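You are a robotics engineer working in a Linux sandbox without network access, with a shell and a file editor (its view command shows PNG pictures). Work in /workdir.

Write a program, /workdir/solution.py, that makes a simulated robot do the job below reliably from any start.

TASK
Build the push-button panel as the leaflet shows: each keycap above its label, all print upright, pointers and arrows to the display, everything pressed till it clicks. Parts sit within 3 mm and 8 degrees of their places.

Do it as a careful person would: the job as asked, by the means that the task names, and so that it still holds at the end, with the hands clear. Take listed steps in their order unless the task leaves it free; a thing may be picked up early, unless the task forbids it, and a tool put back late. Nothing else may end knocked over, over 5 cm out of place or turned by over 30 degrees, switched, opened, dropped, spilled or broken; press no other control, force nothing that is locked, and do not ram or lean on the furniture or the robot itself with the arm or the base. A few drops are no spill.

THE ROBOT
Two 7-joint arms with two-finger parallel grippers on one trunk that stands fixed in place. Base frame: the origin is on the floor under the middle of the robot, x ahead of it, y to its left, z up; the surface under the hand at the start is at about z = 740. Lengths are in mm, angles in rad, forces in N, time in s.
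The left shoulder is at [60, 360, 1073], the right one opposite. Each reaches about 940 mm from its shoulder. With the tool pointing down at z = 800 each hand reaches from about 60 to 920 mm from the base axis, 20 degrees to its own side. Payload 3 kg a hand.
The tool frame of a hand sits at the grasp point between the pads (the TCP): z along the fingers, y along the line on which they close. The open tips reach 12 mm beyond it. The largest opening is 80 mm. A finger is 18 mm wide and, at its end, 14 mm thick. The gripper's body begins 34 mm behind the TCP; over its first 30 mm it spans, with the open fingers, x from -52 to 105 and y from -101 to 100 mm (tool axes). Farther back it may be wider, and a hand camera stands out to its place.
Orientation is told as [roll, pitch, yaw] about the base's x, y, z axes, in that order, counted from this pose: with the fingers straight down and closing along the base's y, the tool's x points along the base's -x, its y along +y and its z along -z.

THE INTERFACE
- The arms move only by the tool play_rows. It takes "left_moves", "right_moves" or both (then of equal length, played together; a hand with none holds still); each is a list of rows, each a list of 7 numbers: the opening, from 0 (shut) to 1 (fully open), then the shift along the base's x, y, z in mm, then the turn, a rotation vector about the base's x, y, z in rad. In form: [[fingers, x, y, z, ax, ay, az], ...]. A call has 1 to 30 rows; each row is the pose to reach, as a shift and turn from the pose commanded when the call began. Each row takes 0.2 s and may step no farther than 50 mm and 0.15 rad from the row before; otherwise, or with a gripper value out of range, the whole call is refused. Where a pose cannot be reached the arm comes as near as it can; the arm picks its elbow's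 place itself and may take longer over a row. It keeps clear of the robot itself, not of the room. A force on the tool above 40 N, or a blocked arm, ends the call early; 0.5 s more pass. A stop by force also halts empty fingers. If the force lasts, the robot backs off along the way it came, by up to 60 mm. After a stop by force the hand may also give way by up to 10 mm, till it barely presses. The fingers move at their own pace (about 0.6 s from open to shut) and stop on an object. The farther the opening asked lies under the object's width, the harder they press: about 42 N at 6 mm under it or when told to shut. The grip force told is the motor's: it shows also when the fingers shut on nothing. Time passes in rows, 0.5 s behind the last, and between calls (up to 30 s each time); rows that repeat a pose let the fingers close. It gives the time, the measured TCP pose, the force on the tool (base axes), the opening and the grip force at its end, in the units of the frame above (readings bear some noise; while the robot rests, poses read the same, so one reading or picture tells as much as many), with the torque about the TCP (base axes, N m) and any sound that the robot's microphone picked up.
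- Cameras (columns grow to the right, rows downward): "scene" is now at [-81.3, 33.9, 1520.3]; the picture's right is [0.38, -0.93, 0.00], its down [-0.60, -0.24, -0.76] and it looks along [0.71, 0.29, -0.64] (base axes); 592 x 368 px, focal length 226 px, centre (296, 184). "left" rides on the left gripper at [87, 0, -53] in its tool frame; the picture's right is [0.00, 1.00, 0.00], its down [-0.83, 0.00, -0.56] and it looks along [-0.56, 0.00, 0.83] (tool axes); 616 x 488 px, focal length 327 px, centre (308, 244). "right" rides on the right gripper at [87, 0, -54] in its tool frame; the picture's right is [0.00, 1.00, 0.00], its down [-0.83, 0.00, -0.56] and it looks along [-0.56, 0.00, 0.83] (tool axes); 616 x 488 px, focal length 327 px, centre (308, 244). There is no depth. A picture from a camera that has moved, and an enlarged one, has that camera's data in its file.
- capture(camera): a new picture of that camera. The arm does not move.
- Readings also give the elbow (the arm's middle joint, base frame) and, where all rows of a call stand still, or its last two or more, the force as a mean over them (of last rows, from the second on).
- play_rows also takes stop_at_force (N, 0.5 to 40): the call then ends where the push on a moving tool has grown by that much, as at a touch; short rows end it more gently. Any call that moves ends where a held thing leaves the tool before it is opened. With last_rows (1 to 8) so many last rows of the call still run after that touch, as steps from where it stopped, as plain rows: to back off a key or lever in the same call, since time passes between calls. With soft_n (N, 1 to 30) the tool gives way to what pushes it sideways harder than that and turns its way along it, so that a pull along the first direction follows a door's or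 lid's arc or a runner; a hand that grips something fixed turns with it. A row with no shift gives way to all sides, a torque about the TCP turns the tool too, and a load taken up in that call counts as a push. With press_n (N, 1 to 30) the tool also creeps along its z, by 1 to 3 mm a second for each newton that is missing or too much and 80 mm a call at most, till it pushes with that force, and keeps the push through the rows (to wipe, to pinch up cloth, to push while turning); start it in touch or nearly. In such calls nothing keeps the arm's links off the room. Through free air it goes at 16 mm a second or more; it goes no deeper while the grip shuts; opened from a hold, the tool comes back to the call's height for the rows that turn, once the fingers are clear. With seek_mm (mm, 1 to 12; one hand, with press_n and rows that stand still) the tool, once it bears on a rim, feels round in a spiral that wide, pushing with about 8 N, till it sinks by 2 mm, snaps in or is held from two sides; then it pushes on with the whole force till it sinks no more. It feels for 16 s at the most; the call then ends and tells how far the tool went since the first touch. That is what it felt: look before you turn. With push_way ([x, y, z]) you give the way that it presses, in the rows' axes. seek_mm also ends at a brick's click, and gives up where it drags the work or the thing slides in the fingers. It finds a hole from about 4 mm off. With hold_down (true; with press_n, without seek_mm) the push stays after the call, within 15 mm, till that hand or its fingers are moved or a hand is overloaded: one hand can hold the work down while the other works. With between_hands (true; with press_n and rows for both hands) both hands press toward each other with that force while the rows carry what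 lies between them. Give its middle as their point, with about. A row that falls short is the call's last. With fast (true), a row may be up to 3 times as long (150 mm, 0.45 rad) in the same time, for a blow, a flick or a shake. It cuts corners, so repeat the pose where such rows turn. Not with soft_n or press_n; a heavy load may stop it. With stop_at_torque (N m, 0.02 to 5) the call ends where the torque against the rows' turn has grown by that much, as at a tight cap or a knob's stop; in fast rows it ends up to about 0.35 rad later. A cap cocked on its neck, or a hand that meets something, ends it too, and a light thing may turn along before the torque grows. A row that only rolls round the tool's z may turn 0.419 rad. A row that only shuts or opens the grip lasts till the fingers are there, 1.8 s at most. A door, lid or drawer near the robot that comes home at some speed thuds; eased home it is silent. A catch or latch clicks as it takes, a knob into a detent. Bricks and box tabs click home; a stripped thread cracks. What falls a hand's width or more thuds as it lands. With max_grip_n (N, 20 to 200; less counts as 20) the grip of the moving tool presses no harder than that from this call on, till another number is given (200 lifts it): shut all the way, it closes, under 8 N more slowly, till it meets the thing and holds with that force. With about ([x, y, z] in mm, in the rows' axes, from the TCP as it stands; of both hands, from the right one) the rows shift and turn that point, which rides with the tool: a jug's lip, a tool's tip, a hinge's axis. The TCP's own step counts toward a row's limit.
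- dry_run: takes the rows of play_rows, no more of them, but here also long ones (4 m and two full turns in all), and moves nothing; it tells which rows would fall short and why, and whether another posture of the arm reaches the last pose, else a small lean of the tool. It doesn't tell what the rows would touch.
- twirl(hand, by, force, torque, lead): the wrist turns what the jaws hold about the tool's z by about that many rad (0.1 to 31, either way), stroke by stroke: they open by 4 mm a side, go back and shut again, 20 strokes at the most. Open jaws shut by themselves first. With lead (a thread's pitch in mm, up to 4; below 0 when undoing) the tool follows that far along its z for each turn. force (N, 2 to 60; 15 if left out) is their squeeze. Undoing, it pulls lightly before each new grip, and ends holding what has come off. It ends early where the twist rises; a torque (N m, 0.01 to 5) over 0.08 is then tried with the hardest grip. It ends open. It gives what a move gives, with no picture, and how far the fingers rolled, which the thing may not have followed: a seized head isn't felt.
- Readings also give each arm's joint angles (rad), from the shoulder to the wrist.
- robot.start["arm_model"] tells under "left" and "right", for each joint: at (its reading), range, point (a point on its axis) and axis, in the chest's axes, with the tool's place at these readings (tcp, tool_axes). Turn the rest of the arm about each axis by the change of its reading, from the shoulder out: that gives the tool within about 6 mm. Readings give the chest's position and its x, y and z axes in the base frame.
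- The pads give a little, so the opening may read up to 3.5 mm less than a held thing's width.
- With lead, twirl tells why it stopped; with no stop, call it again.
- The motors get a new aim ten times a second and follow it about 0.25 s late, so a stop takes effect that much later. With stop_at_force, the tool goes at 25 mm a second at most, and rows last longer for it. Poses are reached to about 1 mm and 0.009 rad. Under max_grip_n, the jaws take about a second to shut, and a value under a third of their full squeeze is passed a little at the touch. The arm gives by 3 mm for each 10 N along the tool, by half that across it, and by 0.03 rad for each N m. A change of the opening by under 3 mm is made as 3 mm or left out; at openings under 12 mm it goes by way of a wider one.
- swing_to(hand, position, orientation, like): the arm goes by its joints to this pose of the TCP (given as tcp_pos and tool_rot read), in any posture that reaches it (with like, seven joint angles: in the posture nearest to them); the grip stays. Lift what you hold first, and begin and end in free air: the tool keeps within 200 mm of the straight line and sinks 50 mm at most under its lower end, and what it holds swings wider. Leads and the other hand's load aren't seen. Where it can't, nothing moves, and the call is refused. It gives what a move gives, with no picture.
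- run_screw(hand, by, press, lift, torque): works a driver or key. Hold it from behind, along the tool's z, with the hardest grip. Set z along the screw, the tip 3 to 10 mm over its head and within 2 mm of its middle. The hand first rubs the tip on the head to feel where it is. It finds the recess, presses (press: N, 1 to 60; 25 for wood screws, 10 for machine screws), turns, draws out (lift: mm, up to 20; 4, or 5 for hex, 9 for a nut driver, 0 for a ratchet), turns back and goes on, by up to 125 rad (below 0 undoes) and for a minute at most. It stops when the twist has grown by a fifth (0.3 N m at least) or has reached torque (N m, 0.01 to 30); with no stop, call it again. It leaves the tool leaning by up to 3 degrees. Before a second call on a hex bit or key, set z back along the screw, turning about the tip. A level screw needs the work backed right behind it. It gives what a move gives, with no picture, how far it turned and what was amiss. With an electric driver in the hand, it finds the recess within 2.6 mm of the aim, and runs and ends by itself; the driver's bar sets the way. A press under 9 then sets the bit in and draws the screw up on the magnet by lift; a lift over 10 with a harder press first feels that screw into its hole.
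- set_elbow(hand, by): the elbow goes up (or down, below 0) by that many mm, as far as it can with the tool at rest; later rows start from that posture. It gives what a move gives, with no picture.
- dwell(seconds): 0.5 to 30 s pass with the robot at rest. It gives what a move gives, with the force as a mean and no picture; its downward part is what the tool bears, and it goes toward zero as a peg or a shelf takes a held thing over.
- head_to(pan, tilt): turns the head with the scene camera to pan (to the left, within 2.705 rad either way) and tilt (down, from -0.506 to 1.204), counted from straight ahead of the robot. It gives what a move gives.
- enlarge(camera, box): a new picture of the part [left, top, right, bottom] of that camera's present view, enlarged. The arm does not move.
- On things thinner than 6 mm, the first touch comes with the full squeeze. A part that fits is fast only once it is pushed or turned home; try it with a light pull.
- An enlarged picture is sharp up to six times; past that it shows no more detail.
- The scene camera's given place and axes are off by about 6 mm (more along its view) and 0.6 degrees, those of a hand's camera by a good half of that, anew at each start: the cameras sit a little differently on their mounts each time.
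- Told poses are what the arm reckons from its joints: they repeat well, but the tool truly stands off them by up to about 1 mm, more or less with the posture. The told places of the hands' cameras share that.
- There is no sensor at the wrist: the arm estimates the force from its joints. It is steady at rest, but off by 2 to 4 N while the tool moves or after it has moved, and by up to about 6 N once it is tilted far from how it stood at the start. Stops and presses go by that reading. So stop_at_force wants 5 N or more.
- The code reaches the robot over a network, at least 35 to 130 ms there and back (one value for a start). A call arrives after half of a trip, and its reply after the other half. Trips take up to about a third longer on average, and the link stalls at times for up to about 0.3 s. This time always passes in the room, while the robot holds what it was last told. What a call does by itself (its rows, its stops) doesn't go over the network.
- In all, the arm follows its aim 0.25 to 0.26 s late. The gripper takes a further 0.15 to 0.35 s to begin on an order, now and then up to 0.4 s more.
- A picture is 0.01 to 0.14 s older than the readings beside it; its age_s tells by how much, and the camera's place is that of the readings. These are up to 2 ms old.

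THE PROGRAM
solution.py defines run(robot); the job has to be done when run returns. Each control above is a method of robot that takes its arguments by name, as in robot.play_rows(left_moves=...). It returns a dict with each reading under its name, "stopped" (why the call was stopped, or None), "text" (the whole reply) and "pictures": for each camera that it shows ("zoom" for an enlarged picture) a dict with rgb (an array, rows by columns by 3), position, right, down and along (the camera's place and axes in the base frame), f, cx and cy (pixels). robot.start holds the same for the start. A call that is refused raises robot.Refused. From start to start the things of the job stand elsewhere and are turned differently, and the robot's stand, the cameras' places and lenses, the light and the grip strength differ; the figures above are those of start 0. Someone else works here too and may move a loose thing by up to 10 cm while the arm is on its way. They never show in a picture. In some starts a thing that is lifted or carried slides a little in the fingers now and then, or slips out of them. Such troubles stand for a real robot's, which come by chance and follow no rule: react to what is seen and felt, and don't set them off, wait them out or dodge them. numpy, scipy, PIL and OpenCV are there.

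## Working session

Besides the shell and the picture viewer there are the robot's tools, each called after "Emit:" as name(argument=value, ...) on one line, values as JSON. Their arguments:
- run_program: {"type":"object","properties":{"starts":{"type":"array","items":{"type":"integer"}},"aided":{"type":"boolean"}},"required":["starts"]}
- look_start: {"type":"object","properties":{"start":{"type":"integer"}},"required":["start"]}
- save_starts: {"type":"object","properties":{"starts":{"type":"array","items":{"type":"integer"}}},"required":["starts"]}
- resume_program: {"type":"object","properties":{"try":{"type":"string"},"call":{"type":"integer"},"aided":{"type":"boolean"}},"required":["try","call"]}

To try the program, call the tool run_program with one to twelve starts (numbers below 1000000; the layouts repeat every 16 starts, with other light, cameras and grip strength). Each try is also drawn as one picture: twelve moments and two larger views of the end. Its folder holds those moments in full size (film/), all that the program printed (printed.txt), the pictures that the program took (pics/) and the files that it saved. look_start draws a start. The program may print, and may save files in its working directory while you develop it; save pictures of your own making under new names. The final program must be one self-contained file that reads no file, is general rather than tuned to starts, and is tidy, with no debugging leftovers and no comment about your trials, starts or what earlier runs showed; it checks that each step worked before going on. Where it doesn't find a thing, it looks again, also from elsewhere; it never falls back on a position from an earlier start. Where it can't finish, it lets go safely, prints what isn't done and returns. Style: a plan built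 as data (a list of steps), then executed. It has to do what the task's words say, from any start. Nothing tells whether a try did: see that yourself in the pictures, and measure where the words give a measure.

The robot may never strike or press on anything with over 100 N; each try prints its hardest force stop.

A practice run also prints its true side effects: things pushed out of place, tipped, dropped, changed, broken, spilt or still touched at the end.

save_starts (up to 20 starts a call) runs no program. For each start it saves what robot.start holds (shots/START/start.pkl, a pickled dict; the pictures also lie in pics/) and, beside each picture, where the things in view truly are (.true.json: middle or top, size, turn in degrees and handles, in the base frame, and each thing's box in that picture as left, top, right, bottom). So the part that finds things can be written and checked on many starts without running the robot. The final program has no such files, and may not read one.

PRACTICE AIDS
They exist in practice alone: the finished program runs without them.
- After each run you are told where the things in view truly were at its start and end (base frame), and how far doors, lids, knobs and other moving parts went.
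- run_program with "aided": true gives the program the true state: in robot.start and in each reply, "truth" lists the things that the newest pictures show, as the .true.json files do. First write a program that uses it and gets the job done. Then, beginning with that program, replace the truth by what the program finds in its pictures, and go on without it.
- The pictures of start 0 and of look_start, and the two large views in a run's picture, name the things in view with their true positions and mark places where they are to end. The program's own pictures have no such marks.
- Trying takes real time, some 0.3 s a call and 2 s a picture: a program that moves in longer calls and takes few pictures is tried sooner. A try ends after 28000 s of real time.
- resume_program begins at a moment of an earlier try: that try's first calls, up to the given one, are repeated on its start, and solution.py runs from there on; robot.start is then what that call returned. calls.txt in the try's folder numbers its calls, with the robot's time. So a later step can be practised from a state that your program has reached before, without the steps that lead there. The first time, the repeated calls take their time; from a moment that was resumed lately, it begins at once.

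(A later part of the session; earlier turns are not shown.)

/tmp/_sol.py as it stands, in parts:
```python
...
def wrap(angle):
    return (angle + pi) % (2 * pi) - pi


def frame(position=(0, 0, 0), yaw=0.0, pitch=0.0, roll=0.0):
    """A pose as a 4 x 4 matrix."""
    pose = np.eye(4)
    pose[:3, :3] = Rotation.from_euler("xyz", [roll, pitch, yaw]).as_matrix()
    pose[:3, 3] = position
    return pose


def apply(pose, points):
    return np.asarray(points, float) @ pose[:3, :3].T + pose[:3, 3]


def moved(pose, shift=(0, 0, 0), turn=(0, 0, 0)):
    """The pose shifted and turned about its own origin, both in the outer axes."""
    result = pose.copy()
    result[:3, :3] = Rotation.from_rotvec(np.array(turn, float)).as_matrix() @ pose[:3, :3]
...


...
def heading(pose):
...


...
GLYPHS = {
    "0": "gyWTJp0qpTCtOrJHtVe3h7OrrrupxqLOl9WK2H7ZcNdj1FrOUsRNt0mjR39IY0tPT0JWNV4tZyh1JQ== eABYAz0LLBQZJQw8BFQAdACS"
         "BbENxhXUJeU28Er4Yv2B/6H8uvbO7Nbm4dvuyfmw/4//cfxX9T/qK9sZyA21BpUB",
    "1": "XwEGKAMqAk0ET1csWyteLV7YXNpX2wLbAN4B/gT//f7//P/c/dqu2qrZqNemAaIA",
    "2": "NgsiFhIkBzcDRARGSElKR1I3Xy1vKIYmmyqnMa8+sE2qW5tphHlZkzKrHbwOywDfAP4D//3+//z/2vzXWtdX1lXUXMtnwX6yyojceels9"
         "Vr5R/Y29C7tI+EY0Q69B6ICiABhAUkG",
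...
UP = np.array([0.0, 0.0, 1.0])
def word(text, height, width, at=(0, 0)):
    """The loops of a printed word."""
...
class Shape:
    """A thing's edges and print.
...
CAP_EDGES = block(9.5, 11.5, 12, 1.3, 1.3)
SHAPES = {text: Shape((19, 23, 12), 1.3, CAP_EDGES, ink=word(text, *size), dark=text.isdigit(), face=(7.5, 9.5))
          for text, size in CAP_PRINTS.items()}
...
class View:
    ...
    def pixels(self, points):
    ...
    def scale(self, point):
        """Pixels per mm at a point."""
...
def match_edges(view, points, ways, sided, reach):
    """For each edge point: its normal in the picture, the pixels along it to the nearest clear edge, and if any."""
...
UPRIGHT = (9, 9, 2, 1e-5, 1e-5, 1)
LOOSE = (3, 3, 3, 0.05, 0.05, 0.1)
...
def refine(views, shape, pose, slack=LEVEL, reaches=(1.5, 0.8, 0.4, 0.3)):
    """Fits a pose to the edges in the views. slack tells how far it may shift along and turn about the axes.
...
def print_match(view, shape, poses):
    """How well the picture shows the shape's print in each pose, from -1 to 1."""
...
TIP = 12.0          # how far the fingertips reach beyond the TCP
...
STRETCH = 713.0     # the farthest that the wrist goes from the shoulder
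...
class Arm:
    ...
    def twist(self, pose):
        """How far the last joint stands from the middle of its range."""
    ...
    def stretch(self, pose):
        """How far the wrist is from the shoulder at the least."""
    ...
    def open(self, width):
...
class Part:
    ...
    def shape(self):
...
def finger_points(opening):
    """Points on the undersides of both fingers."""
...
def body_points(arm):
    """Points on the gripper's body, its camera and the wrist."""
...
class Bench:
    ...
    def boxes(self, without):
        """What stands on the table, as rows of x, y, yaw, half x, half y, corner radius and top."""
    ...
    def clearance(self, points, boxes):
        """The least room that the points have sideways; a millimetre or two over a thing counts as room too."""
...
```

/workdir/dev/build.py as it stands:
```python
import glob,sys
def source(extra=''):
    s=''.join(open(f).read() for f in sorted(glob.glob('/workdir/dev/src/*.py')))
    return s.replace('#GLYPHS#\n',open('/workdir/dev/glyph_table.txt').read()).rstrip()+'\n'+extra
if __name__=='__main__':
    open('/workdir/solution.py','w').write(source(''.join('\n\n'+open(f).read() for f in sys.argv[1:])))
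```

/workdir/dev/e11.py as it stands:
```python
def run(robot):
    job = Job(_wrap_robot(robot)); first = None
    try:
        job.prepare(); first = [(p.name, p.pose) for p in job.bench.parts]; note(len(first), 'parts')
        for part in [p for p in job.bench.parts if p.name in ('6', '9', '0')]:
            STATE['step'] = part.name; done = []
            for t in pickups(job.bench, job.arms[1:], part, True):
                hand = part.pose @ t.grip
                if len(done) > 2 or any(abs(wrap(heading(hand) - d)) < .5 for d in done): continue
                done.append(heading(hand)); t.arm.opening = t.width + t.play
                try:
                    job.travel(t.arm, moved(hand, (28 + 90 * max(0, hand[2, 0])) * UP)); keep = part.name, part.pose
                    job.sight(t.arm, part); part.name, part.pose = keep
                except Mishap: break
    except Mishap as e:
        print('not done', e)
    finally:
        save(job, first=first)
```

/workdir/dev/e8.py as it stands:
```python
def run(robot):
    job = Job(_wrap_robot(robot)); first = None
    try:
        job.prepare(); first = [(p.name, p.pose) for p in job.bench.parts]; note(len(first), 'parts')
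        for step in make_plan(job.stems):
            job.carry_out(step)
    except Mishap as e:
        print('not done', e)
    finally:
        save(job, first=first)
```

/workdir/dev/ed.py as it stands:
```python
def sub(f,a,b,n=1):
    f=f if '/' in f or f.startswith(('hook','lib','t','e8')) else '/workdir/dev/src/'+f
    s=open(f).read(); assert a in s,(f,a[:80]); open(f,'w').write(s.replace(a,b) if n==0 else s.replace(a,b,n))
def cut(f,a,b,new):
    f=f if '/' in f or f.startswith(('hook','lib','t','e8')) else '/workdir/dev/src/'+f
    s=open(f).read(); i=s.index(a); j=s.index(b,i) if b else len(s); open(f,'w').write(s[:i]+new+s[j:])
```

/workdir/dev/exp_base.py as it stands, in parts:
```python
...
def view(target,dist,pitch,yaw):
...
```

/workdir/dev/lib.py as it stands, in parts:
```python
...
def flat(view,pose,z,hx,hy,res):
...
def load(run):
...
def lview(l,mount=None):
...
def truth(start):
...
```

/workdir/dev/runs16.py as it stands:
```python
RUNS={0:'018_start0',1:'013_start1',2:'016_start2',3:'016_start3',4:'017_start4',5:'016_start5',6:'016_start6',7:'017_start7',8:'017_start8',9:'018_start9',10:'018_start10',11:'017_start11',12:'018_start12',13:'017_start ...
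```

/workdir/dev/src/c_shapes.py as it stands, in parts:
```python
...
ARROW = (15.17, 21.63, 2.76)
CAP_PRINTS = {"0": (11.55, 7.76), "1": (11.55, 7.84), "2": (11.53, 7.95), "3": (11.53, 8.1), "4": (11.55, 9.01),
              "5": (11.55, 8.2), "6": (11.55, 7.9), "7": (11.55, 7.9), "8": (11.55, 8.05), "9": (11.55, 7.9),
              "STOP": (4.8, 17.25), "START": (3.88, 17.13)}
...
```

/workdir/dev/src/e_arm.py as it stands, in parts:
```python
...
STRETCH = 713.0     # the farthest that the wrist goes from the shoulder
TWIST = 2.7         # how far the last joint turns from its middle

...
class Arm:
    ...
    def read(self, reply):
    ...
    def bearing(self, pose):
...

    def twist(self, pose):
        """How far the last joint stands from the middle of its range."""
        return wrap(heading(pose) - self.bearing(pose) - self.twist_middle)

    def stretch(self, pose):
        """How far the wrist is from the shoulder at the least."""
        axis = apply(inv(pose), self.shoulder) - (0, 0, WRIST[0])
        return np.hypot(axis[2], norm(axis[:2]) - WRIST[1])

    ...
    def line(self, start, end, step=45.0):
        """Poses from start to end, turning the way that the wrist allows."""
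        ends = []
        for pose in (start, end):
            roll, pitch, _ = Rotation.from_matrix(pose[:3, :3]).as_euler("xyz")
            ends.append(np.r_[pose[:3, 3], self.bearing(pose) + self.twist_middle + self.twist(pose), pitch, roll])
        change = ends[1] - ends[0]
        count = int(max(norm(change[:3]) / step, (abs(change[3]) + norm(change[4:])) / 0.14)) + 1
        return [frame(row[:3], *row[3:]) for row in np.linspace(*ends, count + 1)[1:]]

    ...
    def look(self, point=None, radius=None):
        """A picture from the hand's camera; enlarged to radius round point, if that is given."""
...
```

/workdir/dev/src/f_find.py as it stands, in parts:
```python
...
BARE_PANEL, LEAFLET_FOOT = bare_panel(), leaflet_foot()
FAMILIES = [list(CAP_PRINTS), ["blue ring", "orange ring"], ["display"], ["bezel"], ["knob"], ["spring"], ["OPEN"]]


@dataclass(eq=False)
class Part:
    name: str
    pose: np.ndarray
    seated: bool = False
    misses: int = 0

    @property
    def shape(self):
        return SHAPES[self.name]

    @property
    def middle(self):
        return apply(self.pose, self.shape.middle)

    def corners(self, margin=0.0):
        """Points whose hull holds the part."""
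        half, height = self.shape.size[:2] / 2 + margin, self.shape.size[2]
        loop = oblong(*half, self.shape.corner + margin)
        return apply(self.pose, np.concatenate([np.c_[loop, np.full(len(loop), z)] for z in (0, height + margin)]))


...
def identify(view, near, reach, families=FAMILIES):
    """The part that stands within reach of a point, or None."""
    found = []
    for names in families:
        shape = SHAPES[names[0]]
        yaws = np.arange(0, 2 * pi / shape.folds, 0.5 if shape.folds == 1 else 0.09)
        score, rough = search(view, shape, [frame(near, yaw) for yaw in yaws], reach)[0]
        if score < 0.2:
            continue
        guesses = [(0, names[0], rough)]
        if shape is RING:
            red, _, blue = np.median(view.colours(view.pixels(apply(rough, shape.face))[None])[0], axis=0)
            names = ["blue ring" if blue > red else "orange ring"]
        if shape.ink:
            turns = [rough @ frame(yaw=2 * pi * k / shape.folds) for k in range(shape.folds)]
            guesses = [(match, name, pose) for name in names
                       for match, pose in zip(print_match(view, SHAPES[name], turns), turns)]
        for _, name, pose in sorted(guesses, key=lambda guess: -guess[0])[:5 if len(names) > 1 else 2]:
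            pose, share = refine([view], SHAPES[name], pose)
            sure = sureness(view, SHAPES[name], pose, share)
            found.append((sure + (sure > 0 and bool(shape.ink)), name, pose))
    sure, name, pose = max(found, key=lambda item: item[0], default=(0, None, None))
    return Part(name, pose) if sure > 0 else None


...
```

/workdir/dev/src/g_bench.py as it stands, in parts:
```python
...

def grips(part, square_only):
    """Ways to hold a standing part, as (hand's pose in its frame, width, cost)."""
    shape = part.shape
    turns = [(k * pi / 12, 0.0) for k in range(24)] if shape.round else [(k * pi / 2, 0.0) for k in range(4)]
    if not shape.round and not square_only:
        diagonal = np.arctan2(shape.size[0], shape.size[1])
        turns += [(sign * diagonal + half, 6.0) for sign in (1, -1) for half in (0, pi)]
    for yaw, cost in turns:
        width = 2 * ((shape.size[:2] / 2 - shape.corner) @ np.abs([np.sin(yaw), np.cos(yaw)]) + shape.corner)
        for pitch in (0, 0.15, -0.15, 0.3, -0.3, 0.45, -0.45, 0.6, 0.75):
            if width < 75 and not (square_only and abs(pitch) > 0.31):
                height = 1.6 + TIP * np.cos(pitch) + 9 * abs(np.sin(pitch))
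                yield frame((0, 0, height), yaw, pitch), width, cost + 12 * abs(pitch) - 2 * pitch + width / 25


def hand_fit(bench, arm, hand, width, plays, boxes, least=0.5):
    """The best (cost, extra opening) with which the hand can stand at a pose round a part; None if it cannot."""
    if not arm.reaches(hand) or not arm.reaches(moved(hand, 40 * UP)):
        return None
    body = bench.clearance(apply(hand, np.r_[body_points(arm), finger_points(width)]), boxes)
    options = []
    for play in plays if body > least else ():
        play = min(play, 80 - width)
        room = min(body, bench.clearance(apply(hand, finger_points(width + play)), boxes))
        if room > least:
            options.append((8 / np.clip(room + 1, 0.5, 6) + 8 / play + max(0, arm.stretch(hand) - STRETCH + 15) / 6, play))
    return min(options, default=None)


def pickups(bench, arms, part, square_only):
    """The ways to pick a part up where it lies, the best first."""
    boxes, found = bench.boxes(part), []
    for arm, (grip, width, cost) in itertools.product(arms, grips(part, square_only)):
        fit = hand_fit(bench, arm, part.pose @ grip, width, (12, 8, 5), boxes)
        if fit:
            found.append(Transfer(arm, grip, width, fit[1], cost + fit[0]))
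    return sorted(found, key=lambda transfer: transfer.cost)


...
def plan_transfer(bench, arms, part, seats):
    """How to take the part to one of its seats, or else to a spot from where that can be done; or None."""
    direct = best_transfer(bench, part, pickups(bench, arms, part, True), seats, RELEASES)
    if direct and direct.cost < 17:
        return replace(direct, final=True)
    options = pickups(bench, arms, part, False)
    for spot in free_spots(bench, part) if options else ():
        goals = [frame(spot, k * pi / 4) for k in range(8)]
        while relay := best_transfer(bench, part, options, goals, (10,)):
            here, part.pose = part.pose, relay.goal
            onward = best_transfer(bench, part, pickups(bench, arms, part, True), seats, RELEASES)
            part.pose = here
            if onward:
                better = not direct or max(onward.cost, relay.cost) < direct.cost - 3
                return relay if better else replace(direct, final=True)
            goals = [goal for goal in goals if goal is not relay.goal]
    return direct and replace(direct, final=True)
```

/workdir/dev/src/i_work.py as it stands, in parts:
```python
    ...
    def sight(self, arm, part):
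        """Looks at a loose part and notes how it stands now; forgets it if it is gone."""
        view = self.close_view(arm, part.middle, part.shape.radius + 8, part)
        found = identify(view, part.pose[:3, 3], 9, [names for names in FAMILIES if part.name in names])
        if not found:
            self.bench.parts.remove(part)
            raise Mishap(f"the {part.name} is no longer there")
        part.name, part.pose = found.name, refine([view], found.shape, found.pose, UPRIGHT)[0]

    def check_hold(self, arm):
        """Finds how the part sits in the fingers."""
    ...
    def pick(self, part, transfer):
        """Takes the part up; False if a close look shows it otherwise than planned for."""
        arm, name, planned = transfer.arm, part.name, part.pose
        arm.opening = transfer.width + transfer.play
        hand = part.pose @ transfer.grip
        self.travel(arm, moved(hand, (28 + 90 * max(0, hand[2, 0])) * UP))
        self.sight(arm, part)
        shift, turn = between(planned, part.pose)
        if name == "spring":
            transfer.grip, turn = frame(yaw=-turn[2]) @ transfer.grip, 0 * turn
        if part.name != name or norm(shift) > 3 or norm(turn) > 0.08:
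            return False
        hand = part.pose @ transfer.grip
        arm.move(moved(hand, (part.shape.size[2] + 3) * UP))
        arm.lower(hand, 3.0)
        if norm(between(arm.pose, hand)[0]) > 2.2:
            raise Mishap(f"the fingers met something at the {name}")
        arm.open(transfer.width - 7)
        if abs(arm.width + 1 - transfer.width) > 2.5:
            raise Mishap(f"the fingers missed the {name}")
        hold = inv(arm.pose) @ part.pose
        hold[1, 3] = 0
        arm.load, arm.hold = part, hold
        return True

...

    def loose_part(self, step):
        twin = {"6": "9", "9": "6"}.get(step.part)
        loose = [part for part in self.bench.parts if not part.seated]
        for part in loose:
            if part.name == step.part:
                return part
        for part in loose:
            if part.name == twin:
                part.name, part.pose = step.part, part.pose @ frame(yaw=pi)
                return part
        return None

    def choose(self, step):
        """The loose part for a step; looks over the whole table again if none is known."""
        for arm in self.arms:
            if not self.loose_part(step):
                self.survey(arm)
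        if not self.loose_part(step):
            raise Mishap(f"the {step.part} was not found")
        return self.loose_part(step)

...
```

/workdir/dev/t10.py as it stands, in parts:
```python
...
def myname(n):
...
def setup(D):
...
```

View /workdir/pics/a.png

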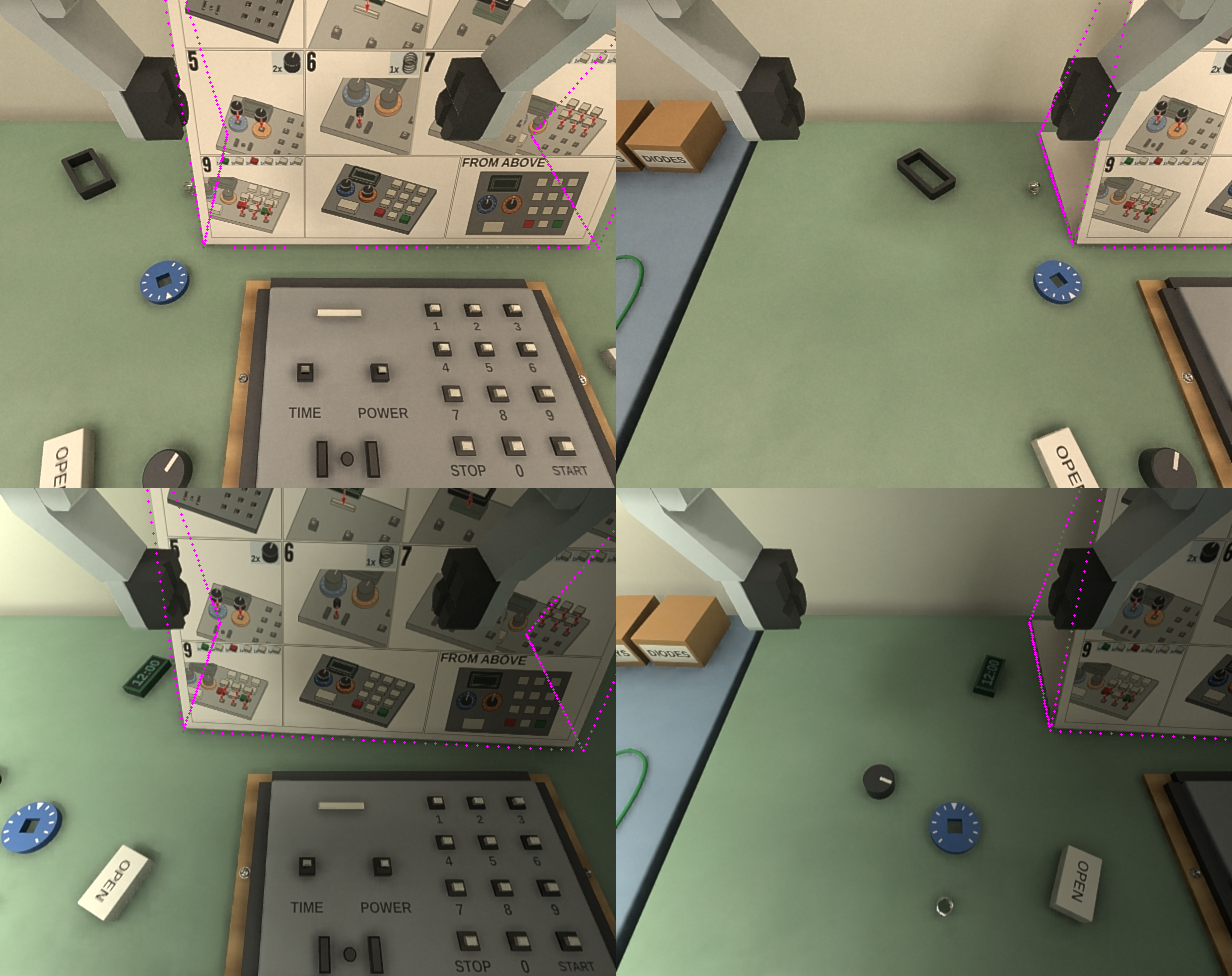

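```bash
cd /workdir/dev; cat > t25.py <<'E'
from t10 import *
from runs16 import RUNS
for s,name,w in ((5,'spring',13),(13,'display',45)):
    D=load(RUNS[s]); job=setup(D); b=job.bench; part=[p for p in b.parts if p.name==name][0]; a=job.arms[0]; boxes=b.boxes(part); R=[]
    for yaw in np.arange(-180,180,7.5):
        for pitch in np.arange(-.75,1.1,.15):
          for roll in (0,-.15,.15):
            h=frame(part.pose[:3,3]+UP*(1.6+TIP*np.cos(pitch)+9*abs(np.sin(pitch))+abs(roll)*(w/2+20)),np.radians(yaw),pitch,roll)
            c=b.clearance(apply(h,body_points(a)),boxes); f=b.clearance(apply(h,finger_points(w+8)),boxes)
            R.append((yaw,pitch,roll,c,f,a.stretch(h),a.stretch(moved(h,40*UP)),a.twist(h)))
    R=np.array(R); 
    for r0 in (0,1):
        Q=R[(R[:,2]!=0)==r0]; m=np.minimum(np.minimum(Q[:,3],Q[:,4]*3),STRETCH-np.maximum(Q[:,5],Q[:,6])); print(Q[np.argsort(-m)[:7]])
E
python t25.py
```

```text
[[142.5    0.9    0.    -3.33   0.17 665.91 654.28  -2.99]
 [135.     0.9    0.    -4.49   0.82 673.66 662.63  -3.12]
 [112.5    0.9    0.    -4.83   5.55 713.21 703.87   2.77]
 [127.5    0.9    0.    -5.19   1.95 684.29 673.85   3.04]
 [-52.5   -0.45   0.    -5.27   3.28 702.28 694.98  -0.11]
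 [120.     0.9    0.    -5.3    3.53 697.59 687.7    2.9 ]
 [-60.    -0.45   0.    -5.41   4.98 710.33 703.37  -0.24]]
[[142.5    0.9    0.15   2.99   0.78 676.85 666.23  -2.99]
 [135.     0.9    0.15   1.33   1.86 688.86 678.81  -3.12]
 [127.5    0.9    0.15   0.14   3.39 703.41 693.92   3.04]
 [150.     0.9    0.15  -1.28   0.19 667.67 656.46  -2.85]
 [-45.    -0.45  -0.15  -1.64   2.11 713.47 706.78   0.02]
 [105.     0.9   -0.15  -3.84   5.83 704.8  695.35   2.64]
 [150.     0.75   0.15  -4.19   0.11 673.49 663.46  -2.85]]
[[127.5    0.75   0.    17.46   6.   697.49 687.85  -3.14]
 [135.     0.75   0.    15.26   6.   689.62 679.43  -3.01]
 [135.     0.6    0.    10.49   6.   697.43 688.47  -3.01]
 [142.5    0.75   0.     7.95   6.   683.93 673.19  -2.87]
 [127.5    0.6    0.     6.57   6.   704.63 696.11  -3.14]
 [120.     0.75   0.    15.64   6.   707.55 698.45   3.02]
 [142.5    0.6    0.     5.     6.   691.83 682.45  -2.87]]
[[120.     0.9   -0.15  23.16  19.48 687.11 676.42   3.02]
 [142.5    0.9    0.15  20.36  19.48 686.37 675.63  -2.87]
 [127.5    0.9   -0.15  17.55  19.48 680.11 668.82  -3.14]
 [142.5    0.75   0.15  16.96  16.23 692.44 682.87  -2.87]
 [135.     0.9    0.15  26.62  19.48 696.06 685.89  -3.01]
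 [112.5    0.9   -0.15  23.7   19.48 697.05 686.93   2.88]
 [150.     0.9    0.15  12.87  19.48 679.63 668.29  -2.74]]
```

```bash
cd /workdir/dev; cat > t25.py <<'E'
from t10 import *
from runs16 import RUNS
def twist2(a,h):
    ax=apply(inv(h),a.shoulder); return wrap(-np.arctan2(-ax[1],-ax[0])-a.twist_middle)
for s,name in ((5,'spring'),(13,'display')):
    D=load(RUNS[s]); job=setup(D); b=job.bench; part=[p for p in b.parts if p.name==name][0]; a=job.arms[0]; boxes=b.boxes(part); R=[]; BP=body_points(a); sh=part.shape
    if s==5: print(D['start']['arm_model']['left']['range'],a.twist_middle,job.arms[1].twist_middle,[ (np.round(p),np.round(x,2)) for p,x in zip(D['start']['arm_model']['left']['point'],D['start']['arm_model']['left']['axis'])])
    for yaw in np.arange(-180,180,7.5):
        y=np.radians(yaw)-heading(part.pose); w=2*((sh.size[:2]/2-sh.corner)@np.abs([np.sin(y),np.cos(y)])+sh.corner)
        for pitch in np.arange(-.45,.95,.15):
          for roll,k in ((0,0),(0,1),(0,-1),(.25,0),(-.25,0)):
            d=k*(72-w)/2; op=80 if k else w+8
            h=frame(part.pose[:3,3]+UP*(1.6+TIP*np.cos(pitch)+9*abs(np.sin(pitch))+abs(roll)*(op/2+14)),np.radians(yaw),pitch,roll)@frame((0,d,0))
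            if abs(twist2(a,h))>2.8 or a.stretch(h)>STRETCH: continue
            c=b.clearance(apply(h,BP),boxes); f=b.clearance(apply(h,finger_points(op)),boxes)
            R.append((yaw,pitch,roll,d,c,f,a.stretch(h),a.stretch(moved(h,40*UP)),twist2(a,h),np.degrees(wrap(y))))
    R=np.array(R); 
    for Q in (R[(R[:,2]==0)&(R[:,3]==0)],R[R[:,3]!=0],R[R[:,2]!=0]):
        m=np.minimum(np.minimum(Q[:,4],Q[:,5]*3),STRETCH+5-np.maximum(Q[:,6],Q[:,7])); print(Q[np.argsort(-m)[:4]])
E
python t25.py
```

```text
[[-2.86234, 2.86234], [-1.72788, 1.72788], [-2.86234, 2.86234], [0.10472, 3.03687], [-2.86234, 2.86234], [-0.57596, 3.12414], [-3.64774, 2.07694]] -0.7854000000000001 0.7854000000000001 [(array([ 60., 360.,   0.]), array([ 0.,  0., -1.])), (array([ 60., 360.,   0.]), array([-0.01,  1.  ,  0.  ])), (array([ -2., 359., 310.]), array([ 0.2 ,  0.  , -0.98])), (array([ 79., 354., 326.]), array([0.06, 1.  , 0.01])), (array([454., 333., 212.]), array([-0.87,  0.05,  0.48])), (array([454., 333., 212.]), array([0.05, 1.  , 0.  ])), (array([542., 328., 105.]), array([ 0., -0.,  1.]))]
[[142.5    0.9    0.     0.    -3.33   0.17 665.91 654.28   2.69 106.84]
 [135.     0.9    0.     0.    -4.49   0.82 673.66 662.63   2.57  99.34]
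 [127.5    0.9    0.     0.    -5.19   1.95 684.29 673.85   2.47  91.84]
 [-52.5   -0.45   0.     0.    -5.27   3.28 702.28 694.98  -0.31 -88.16]]
[[127.5    0.9    0.   -29.5    4.61   1.95 708.41 698.35   2.47  91.84]
 [135.     0.9    0.   -29.5    2.09   0.82 695.1  684.46   2.56  99.34]
 [127.5    0.75   0.   -29.5    0.55   2.13 711.59 702.55   2.6   91.84]
 [135.     0.75   0.   -29.5   -0.97   0.98 699.28 689.69   2.71  99.34]]
[[135.     0.9    0.25   0.     5.02   2.84 702.11 692.59   2.53  99.34]
 [142.5    0.9    0.25   0.     6.99   1.5  687.47 677.4    2.62 106.84]
 [150.     0.9    0.25   0.     4.36   0.63 675.45 664.81   2.7  114.34]
 [ 97.5    0.9   -0.25   0.    -1.18   6.79 705.09 695.66   2.13  61.84]]
[[ 127.5     0.75    0.      0.     17.46    6.    697.49  687.85    2.72   58.34]
 [ 120.      0.75    0.      0.     15.64    6.    707.55  698.45    2.6    50.84]
 [ -45.     -0.45    0.      0.      8.14    6.    708.88  701.16   -0.04 -114.16]
 [ 127.5     0.9     0.      0.      4.61    6.    693.3   682.61    2.56   58.34]]
[[ 127.5     0.75    0.     -9.45   21.18    6.    704.45  694.93    2.71   58.34]
 [ 120.      0.75    0.      7.26   11.63    6.    701.6   692.41    2.6    50.84]
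 [ 127.5     0.75    0.      9.45   11.25    6.    690.59  680.84    2.72   58.34]
 [ -52.5    -0.45    0.     -9.45   15.69    6.    708.07  700.58   -0.18 -121.66]]
[[ 142.5     0.9     0.25    0.     27.26   24.87  694.32  684.19    2.7    73.34]
 [ 105.      0.9    -0.25    0.     21.83   25.17  695.7   685.8     2.3    35.84]
 [ -67.5    -0.45    0.25    0.     21.51   14.28  695.51  687.6    -0.38 -136.66]
 [ 112.5     0.9    -0.25    0.     20.26   21.63  685.54  675.07    2.4    43.34]]
```

```bash
cd /workdir/dev; cat > t26.py <<'E'
from t10 import *
import os
S=[]
for d in sorted(glob.glob('/workdir/runs/01[678]*')):
    run=os.path.basename(d); s=int(run.split('start')[1]); D=load(run); T=[t for t in truth(s) if myname(t['name']) in ('6','9','0')]
    for l in D['log']:
        if l['tag']=='sight' and 'part' in l and l['part'][0] in '690':
            n,p=l['part']; t=min(T,key=lambda t:norm(p[:2,3]-t['centre'][:2]))
            if norm(p[:2,3]-t['centre'][:2])>6: continue
            a=wrap(heading(p)-np.radians(t['yaw']+90)); p=p@frame(yaw=pi*(abs(a)>2))
            if sum(x[0]==run and x[1]==myname(t['name']) for x in S)<3: S.append((run,myname(t['name']),l,p,n,abs(a)>2))
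pickle.dump(S,open('/tmp/digits.pkl','wb'))
for n in '690': print(n,sum(x[1]==n for x in S),[ (x[4],bool(x[5])) for x in S if x[1]==n].count((n,False)))
ims=[]
for n,turn in (('6',0),('9',pi),('0',0),('0',pi)):
    acc=[]
    for run,m,l,p,*_ in S:
        if m!=n: continue
        v=lview(l); tm='0' if n=='0' else '6'; q,_=refine([v],SHAPES[tm],p@frame(yaw=turn),LOOSE)
        im=flat(v,q,12.4,7,5,.02).astype(float).sum(2); lo,hi=np.percentile(im,[10,80]); acc.append(np.clip((im-lo)/(hi-lo),0,1))
    ims.append(np.mean(acc,0))
pickle.dump(ims,open('/tmp/mean.pkl','wb'))
o=np.hstack([np.dstack([ims[0],ims[1],ims[0]]),np.dstack([.5+(ims[0]-ims[1])]*3),np.dstack([.5+(ims[2]-ims[3])]*3)])
cv2.imwrite('../pics/a.png',np.clip(o*255,0,255))
E
python t26.py
```

```text
6 27 27
9 29 4
0 29 29[ WARN:0@5.780] global loadsave.cpp:1063 imwrite_ Unsupported depth image for selected encoder is fallbacked to CV_8U.
```

View /workdir/pics/a.png

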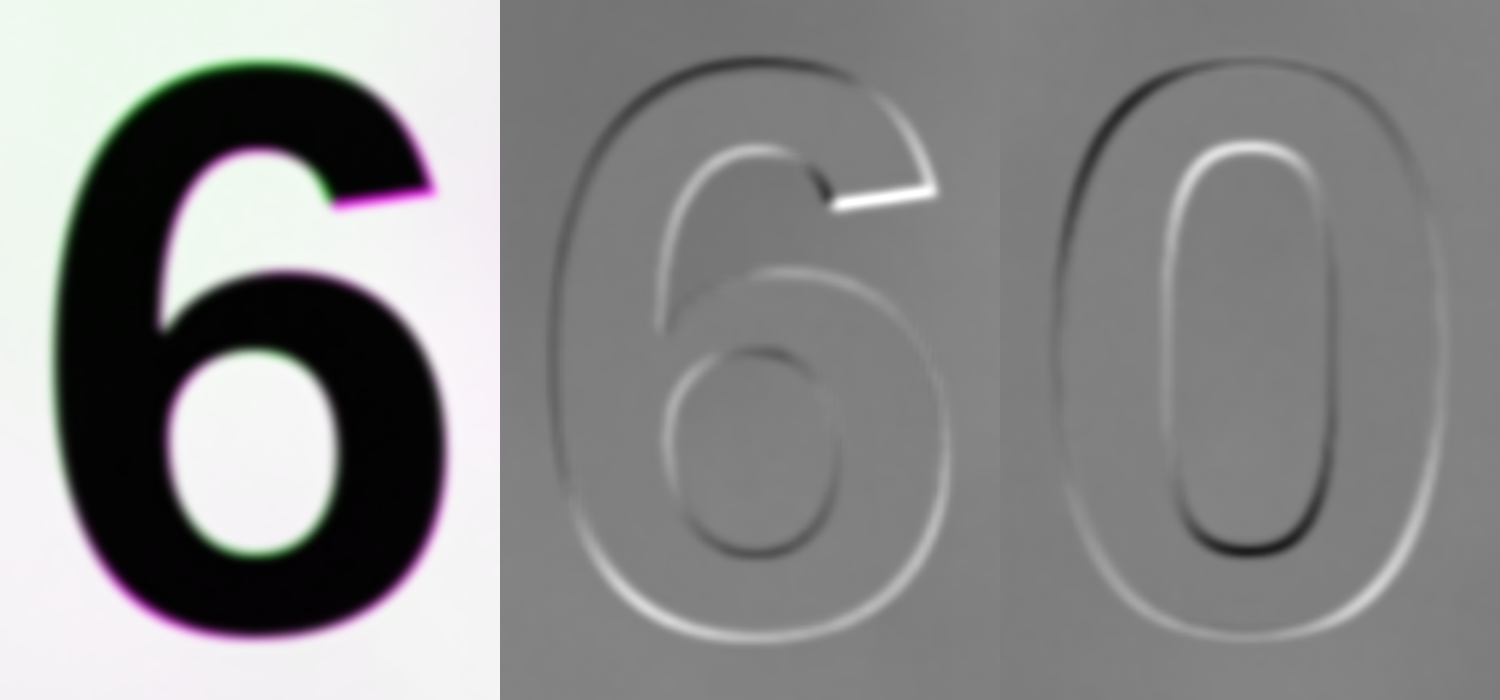

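```bash
cd /workdir/dev; cp glyph_table.txt glyph_table.old; cat > t27.py <<'E'
from lib import *
from scipy.ndimage import gaussian_filter1d
S=pickle.load(open('/tmp/digits.pkl','rb')); V=[(m,lview(l),p) for run,m,l,p,*_ in S]
res=.01; dims={}
for it in range(2):
  for n in '690':
    acc=[]
    for m,v,p in V:
        if m!=n: continue
        q,_=refine([v],SHAPES[n],p,LOOSE); im=flat(v,q,12.4,7,5,res).astype(float).sum(2); lo,hi=np.percentile(im,[10,80]); acc.append(np.clip((im-lo)/(hi-lo),0,1.2))
    g=np.mean(acc,0); bgm=(g>.85).astype(np.float32); bgm=cv2.erode(bgm,np.ones((41,41))); g=g/(cv2.GaussianBlur(np.float32(g*bgm),(0,0),120)/cv2.GaussianBlur(bgm,(0,0),120))
    cs=[c for c in cv2.findContours(np.uint8(g<.5),cv2.RETR_LIST,cv2.CHAIN_APPROX_NONE)[0] if cv2.contourArea(c)*res*res>.4]
    ls=[cv2.approxPolyDP(gaussian_filter1d(c[:,0].astype(np.float32),2,axis=0,mode='wrap')[:,None],1.8,True)[:,0]*res for c in cs]
    P=np.concatenate(ls); lo,hi=P.min(0),P.max(0); dims[n]=(hi-lo)[::-1]; print(n,dims[n],len(P),'centre',(np.array([5,7])-(lo+hi)/2-res/2)[::-1])
    GLYPHS[n]=' '.join(base64.b64encode(np.round((l-lo)/(hi-lo)*255).astype(np.uint8).tobytes()).decode() for l in ls)
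    SHAPES[n]=Shape((19,23,12),1.3,CAP_EDGES,ink=word(n,*dims[n]),dark=True,face=(7.5,9.5))
src='GLYPHS = {\n'
for w,s in GLYPHS.items():
    k=len(w)+8; parts=[s[i:i+116-k-2] for i in range(0,len(s),116-k-2)]
    src+='    "%s": '%w+('\n'+' '*k).join('"%s"'%p for p in parts)+',\n'
open('glyph_table.txt','w').write(src+'}\n')
E
python t27.py
```

```text
6 [11.49  7.81] 120 centre [0.02 0.01]
9 [11.48  7.82] 120 centre [0.03 0.01]
0 [11.49  7.68] 90 centre [0.03 0.01]
6 [11.46  7.79] 121 centre [0.02 0.01]
9 [11.47  7.81] 121 centre [0.02 0.01]
0 [11.48  7.66] 89 centre [0.03 0.01]
```

```bash
cd /workdir/dev; python - <<'E'
from ed import *
sub('c_shapes.py','"0": (11.55, 7.76)','"0": (11.54, 7.71)'); sub('c_shapes.py','"6": (11.55, 7.9)','"6": (11.54, 7.85)'); sub('c_shapes.py','"9": (11.55, 7.9)','"9": (11.54, 7.86)')
E
cat > t28.py <<'E'
from lib import *
S=pickle.load(open('/tmp/digits.pkl','rb'))
def misfit(v,shape,pose):
    X=apply(pose,shape.marks); W=shape.mark_ways@pose[:3,:3].T
    nrm,off,clear=match_edges(v,X,W,np.ones(len(X),bool),.4); off=off/v.scale(X.mean(0))
    x,y=shape.marks[:,:2].T; a,b=shape.mark_ways[:,:2].T
    # nuisance: affine change + ink spread by direction
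    px=v.pixels(X); px=(px-px.mean(0))/100
    A=np.c_[nrm,nrm*px[:,:1],nrm*px[:,1:],nrm**2,nrm[:,0]*nrm[:,1]]
    r=off-A@np.linalg.lstsq(A,off,rcond=None)[0]
    return np.sqrt(np.mean(np.minimum(r*r,.25**2)))
R={n:[] for n in '690'}
for run,m,l,p,*_ in S:
    v=lview(l); tw={'6':'9','9':'6','0':'0'}[m]; o=[]
    for n,q in ((m,p),(tw,p@frame(yaw=pi))):
        q,sh=refine([v],SHAPES[n],q,UPRIGHT); o+=[print_match(v,SHAPES[n],[q])[0],misfit(v,SHAPES[n],q)]
    R[m].append([1000*(o[0]-o[2]),1000*o[1],1000*o[3],1000*(o[3]-o[1])])
for n in R:
    a=np.array(R[n]); print(n,'min',a.min(0),'mean',a.mean(0),'sd',a.std(0))
E
python t28.py
```

```text
6 min [ 6.26  8.78 19.58  8.72] mean [ 8.15 10.34 23.27 12.93] sd [1.15 0.66 2.55 2.34]
9 min [-4.05  7.93 25.06 16.93] mean [-0.29  8.98 29.71 20.73] sd [1.72 0.61 2.29 2.3 ]
0 min [ 0.22  8.57 19.29  9.34] mean [ 2.65  9.56 21.47 11.91] sd [1.81 0.56 1.19 1.26]
```

```bash
cd /workdir/dev; python - <<'E'
from ed import *
s=open('src/d_vision.py').read().rstrip()+'''


def print_misfit(view, shape, pose):
    """By how much the edges of the print miss the picture's, apart from a slight stretch and the spread of the ink."""
    points, ways = apply(pose, shape.marks), shape.mark_ways @ pose[:3, :3].T
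    normals, offsets, _ = match_edges(view, points, ways, np.ones(len(points), bool), 0.4)
    x, y = shape.marks[:, :2].T[..., None]
    excuses = np.c_[normals, normals * x, normals * y, normals ** 2, normals.prod(1)]
    rest = offsets - excuses @ np.linalg.lstsq(excuses, offsets, rcond=None)[0]
    return np.minimum(np.abs(rest) / view.scale(points[0]), 0.25).mean()


'''
open('src/d_vision.py','w').write(s)
sub('f_find.py','''["spring"], ["OPEN"]]
''','''["spring"], ["OPEN"]]
TWINS = {"6": "9", "9": "6", "0": "0"}  # what a digit nearly looks like upside down
''')
sub('f_find.py','    misses: int = 0\n','    sightings: int = 0\n')
sub('f_find.py','''    return Part(name, pose) if sure > 0 else None
''','''    if sure <= 0:
        return None
    if name in TWINS:
        readings = [Part(name, pose), Part(TWINS[name], pose @ frame(yaw=pi))]
        return min(readings, key=lambda part: print_misfit(view, part.shape, refine([view], part.shape, part.pose)[0]))
    return Part(name, pose)
''')
cut('i_work.py','    def loose_part','    def choose','''    def loose_part(self, step):
        """A loose part that looks like the step's; or one that might, on a closer look."""
        loose = [part for part in self.bench.parts if not part.seated]
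        doubtful = [part for part in loose if part.name == TWINS.get(step.part) and part.sightings < 2]
        return next((part for part in loose + doubtful if part.name == step.part or part in doubtful and not any(p.name == step.part for p in loose)), None)

''')
cut('i_work.py','    def loose_part','    def choose','''    def loose_part(self, step):
        """A loose part that looks like the step's, or else one that may do so on a closer look."""
        loose = [part for part in self.bench.parts if not part.seated]
        for part in loose:
            if part.name == step.part:
                return part
        for part in loose:
            if part.name == TWINS.get(step.part) and part.sightings < 2:
                part.name, part.pose = step.part, part.pose @ frame(yaw=pi)
                return part
        return None

''')
sub('i_work.py','''UPRIGHT)[0]
''','''UPRIGHT)[0]
        part.sightings += 1
''')
sub('i_work.py','''        if name == "spring":
            transfer.grip, turn = frame(yaw=-turn[2]) @ transfer.grip, 0 * turn
''','''        if name == "spring":
            spin, turn = frame(yaw=turn[2]), 0 * turn
            transfer.grip, transfer.goal = inv(spin) @ transfer.grip, transfer.goal @ spin
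''')
sub('i_work.py','''        arm.open(transfer.width - 7)
        if abs(arm.width + 1 - transfer.width) > 2.5:
''','''        narrow = transfer.width if transfer.final else min(part.shape.size[:2])
        arm.open(narrow - 7)
        if not narrow - 3.5 < arm.width < transfer.width + 1.5:
''')
sub('e_arm.py','TWIST = 2.7 ','TWIST = 2.72')
cut('e_arm.py','    def twist(self','    def stretch','''    def twist(self, pose):
        """How far the last joint stands from the middle of its range."""
        x, y, _ = apply(inv(pose), self.shoulder)
        return wrap(np.arctan2(y, -x) - self.twist_middle)

''')
sub('e_arm.py','''            roll, pitch, _ = Rotation.from_matrix(pose[:3, :3]).as_euler("xyz")
            ends.append(np.r_[pose[:3, 3], self.bearing(pose) + self.twist_middle + self.twist(pose), pitch, roll])
''','''            roll, pitch, yaw = Rotation.from_matrix(pose[:3, :3]).as_euler("xyz")
            wound = self.bearing(pose) + self.twist_middle + self.twist(pose)
            ends.append(np.r_[pose[:3, 3], wound + wrap(yaw - wound), pitch, roll])
''')
cut('g_bench.py','def grips(','def hand_fit','''SQUARE, LEANING, AWKWARD = range(3)


def grips(part, style):
    """Ways to hold a standing part, as (hand's pose in its frame, width between the fingers, cost).

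    An awkward grip lets the closing fingers turn the part or draw it sideways.
    """
    shape = part.shape
    count = 24 if shape.round or style == AWKWARD else 4
    pitches = (0, 0.15, -0.15, 0.3, -0.3) + (() if style == SQUARE else (0.45, -0.45, 0.6, 0.75, 0.9))
    for yaw, pitch in itertools.product(np.arange(count) * 2 * pi / count, pitches):
        width = 2 * ((shape.size[:2] / 2 - shape.corner) @ np.abs([np.sin(yaw), np.cos(yaw)]) + shape.corner)
        height = 1.6 + TIP * np.cos(pitch) + 9 * abs(np.sin(pitch))
        cost = 12 * abs(pitch) - 2 * pitch + (0 if shape.round else 7 * abs(np.sin(2 * yaw)) ** 0.5)
        for side in (0, 36 - width / 2, width / 2 - 36) if style == AWKWARD and width < 50 else (0,):
            if width < 75:
                span = width + 2 * abs(side)
                yield frame((0, 0, height), yaw, pitch) @ frame((0, side, 0)), span, cost + span / 25 + abs(side) / 6


''')
sub('g_bench.py','def pickups(bench, arms, part, square_only):','def pickups(bench, arms, part, style):')
sub('g_bench.py','grips(part, square_only)):','grips(part, style)):')
sub('g_bench.py','pickups(bench, arms, part, True)','pickups(bench, arms, part, SQUARE)',0)
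sub('g_bench.py','''    options = pickups(bench, arms, part, False)
''','''    options = pickups(bench, arms, part, LEANING)
    if not options or options[0].cost > 13:
        options = pickups(bench, arms, part, AWKWARD)
''')
E
sed -i 's/part, True)/part, SQUARE)/' e11.py
cat > t29.py <<'E'
from t10 import *
from runs16 import RUNS
for s in map(int,sys.argv[1:]):
    D=load(RUNS[s]); o=[]
    for t in truth(s):
        n=myname(t['name'])
        if n not in ('6','9','0'): continue
        L=[l for l in D['log'] if l['tag']=='scan' and l['args'] and not l['step'] and norm(l['args'][0][:2]-t['centre'][:2])<22]
        for l in L[-1:]:
            f=identify(lview(l),np.array([*t['centre'][:2],740.2]),8,FAMILIES[:1]); o.append(f and f.name==n and abs(wrap(heading(f.pose)-np.radians(t['yaw']+90)))<.2)
    print(s,[x and bool(x) for x in o],end='; ')
E
export OMP_NUM_THREADS=1 OPENBLAS_NUM_THREADS=1; python t29.py `seq 0 15`; echo;  (python t24.py 0 1 2 3 4 5 6 7 > /tmp/o1 2>&1 & python t24.py 8 9 10 11 12 13 14 15 > /tmp/o2 2>&1; wait); cat /tmp/o1 /tmp/o2 | sed 's/ missing.*//'
```

```text
0 [True, True, True]; 1 [True, True, True]; 2 [True, True, True]; 3 [True, True, True]; 4 [True, True, True]; 5 [False, True, True]; 6 [True, True, True]; 7 [True, True]; 8 [True, True]; 9 [True, True, True]; 10 [True, True, True]; 11 [True, True, True]; 12 [True, True, True]; 13 [True, True, True]; 14 [True, True, True]; 15 [True, True]; 
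## 0 20
## 1 20
8            [ 873. -279.] right [-17.  90.] 12 2.4 16.4 True 21 20 0.0
## 2 20
## 3 20
## 4 20
## 5 20
spring       [885. 339.] left [52. 90.] 8.0 8.0 25.4 False 36 36 3.4
## 6 20
## 7 20
## 8 20
## 9 20
## 10 20
STOP         [828. -39.] right [17. 15.] 12 10 15.6 False 14 13 0.4
## 11 20
## 12 20
## 13 20
display      [896. 246.] left [ -26. -105.] 12 10 21.2 False 13 21 0.3
9            [ 853. -345.] right [-17.  90.] 12 2.4 15.0 True 13 11 0.0
## 14 20
## 15 20
```

```bash
cd /workdir; python dev/build.py dev/hook.py dev/e8.py
```

```text
(no output)
```

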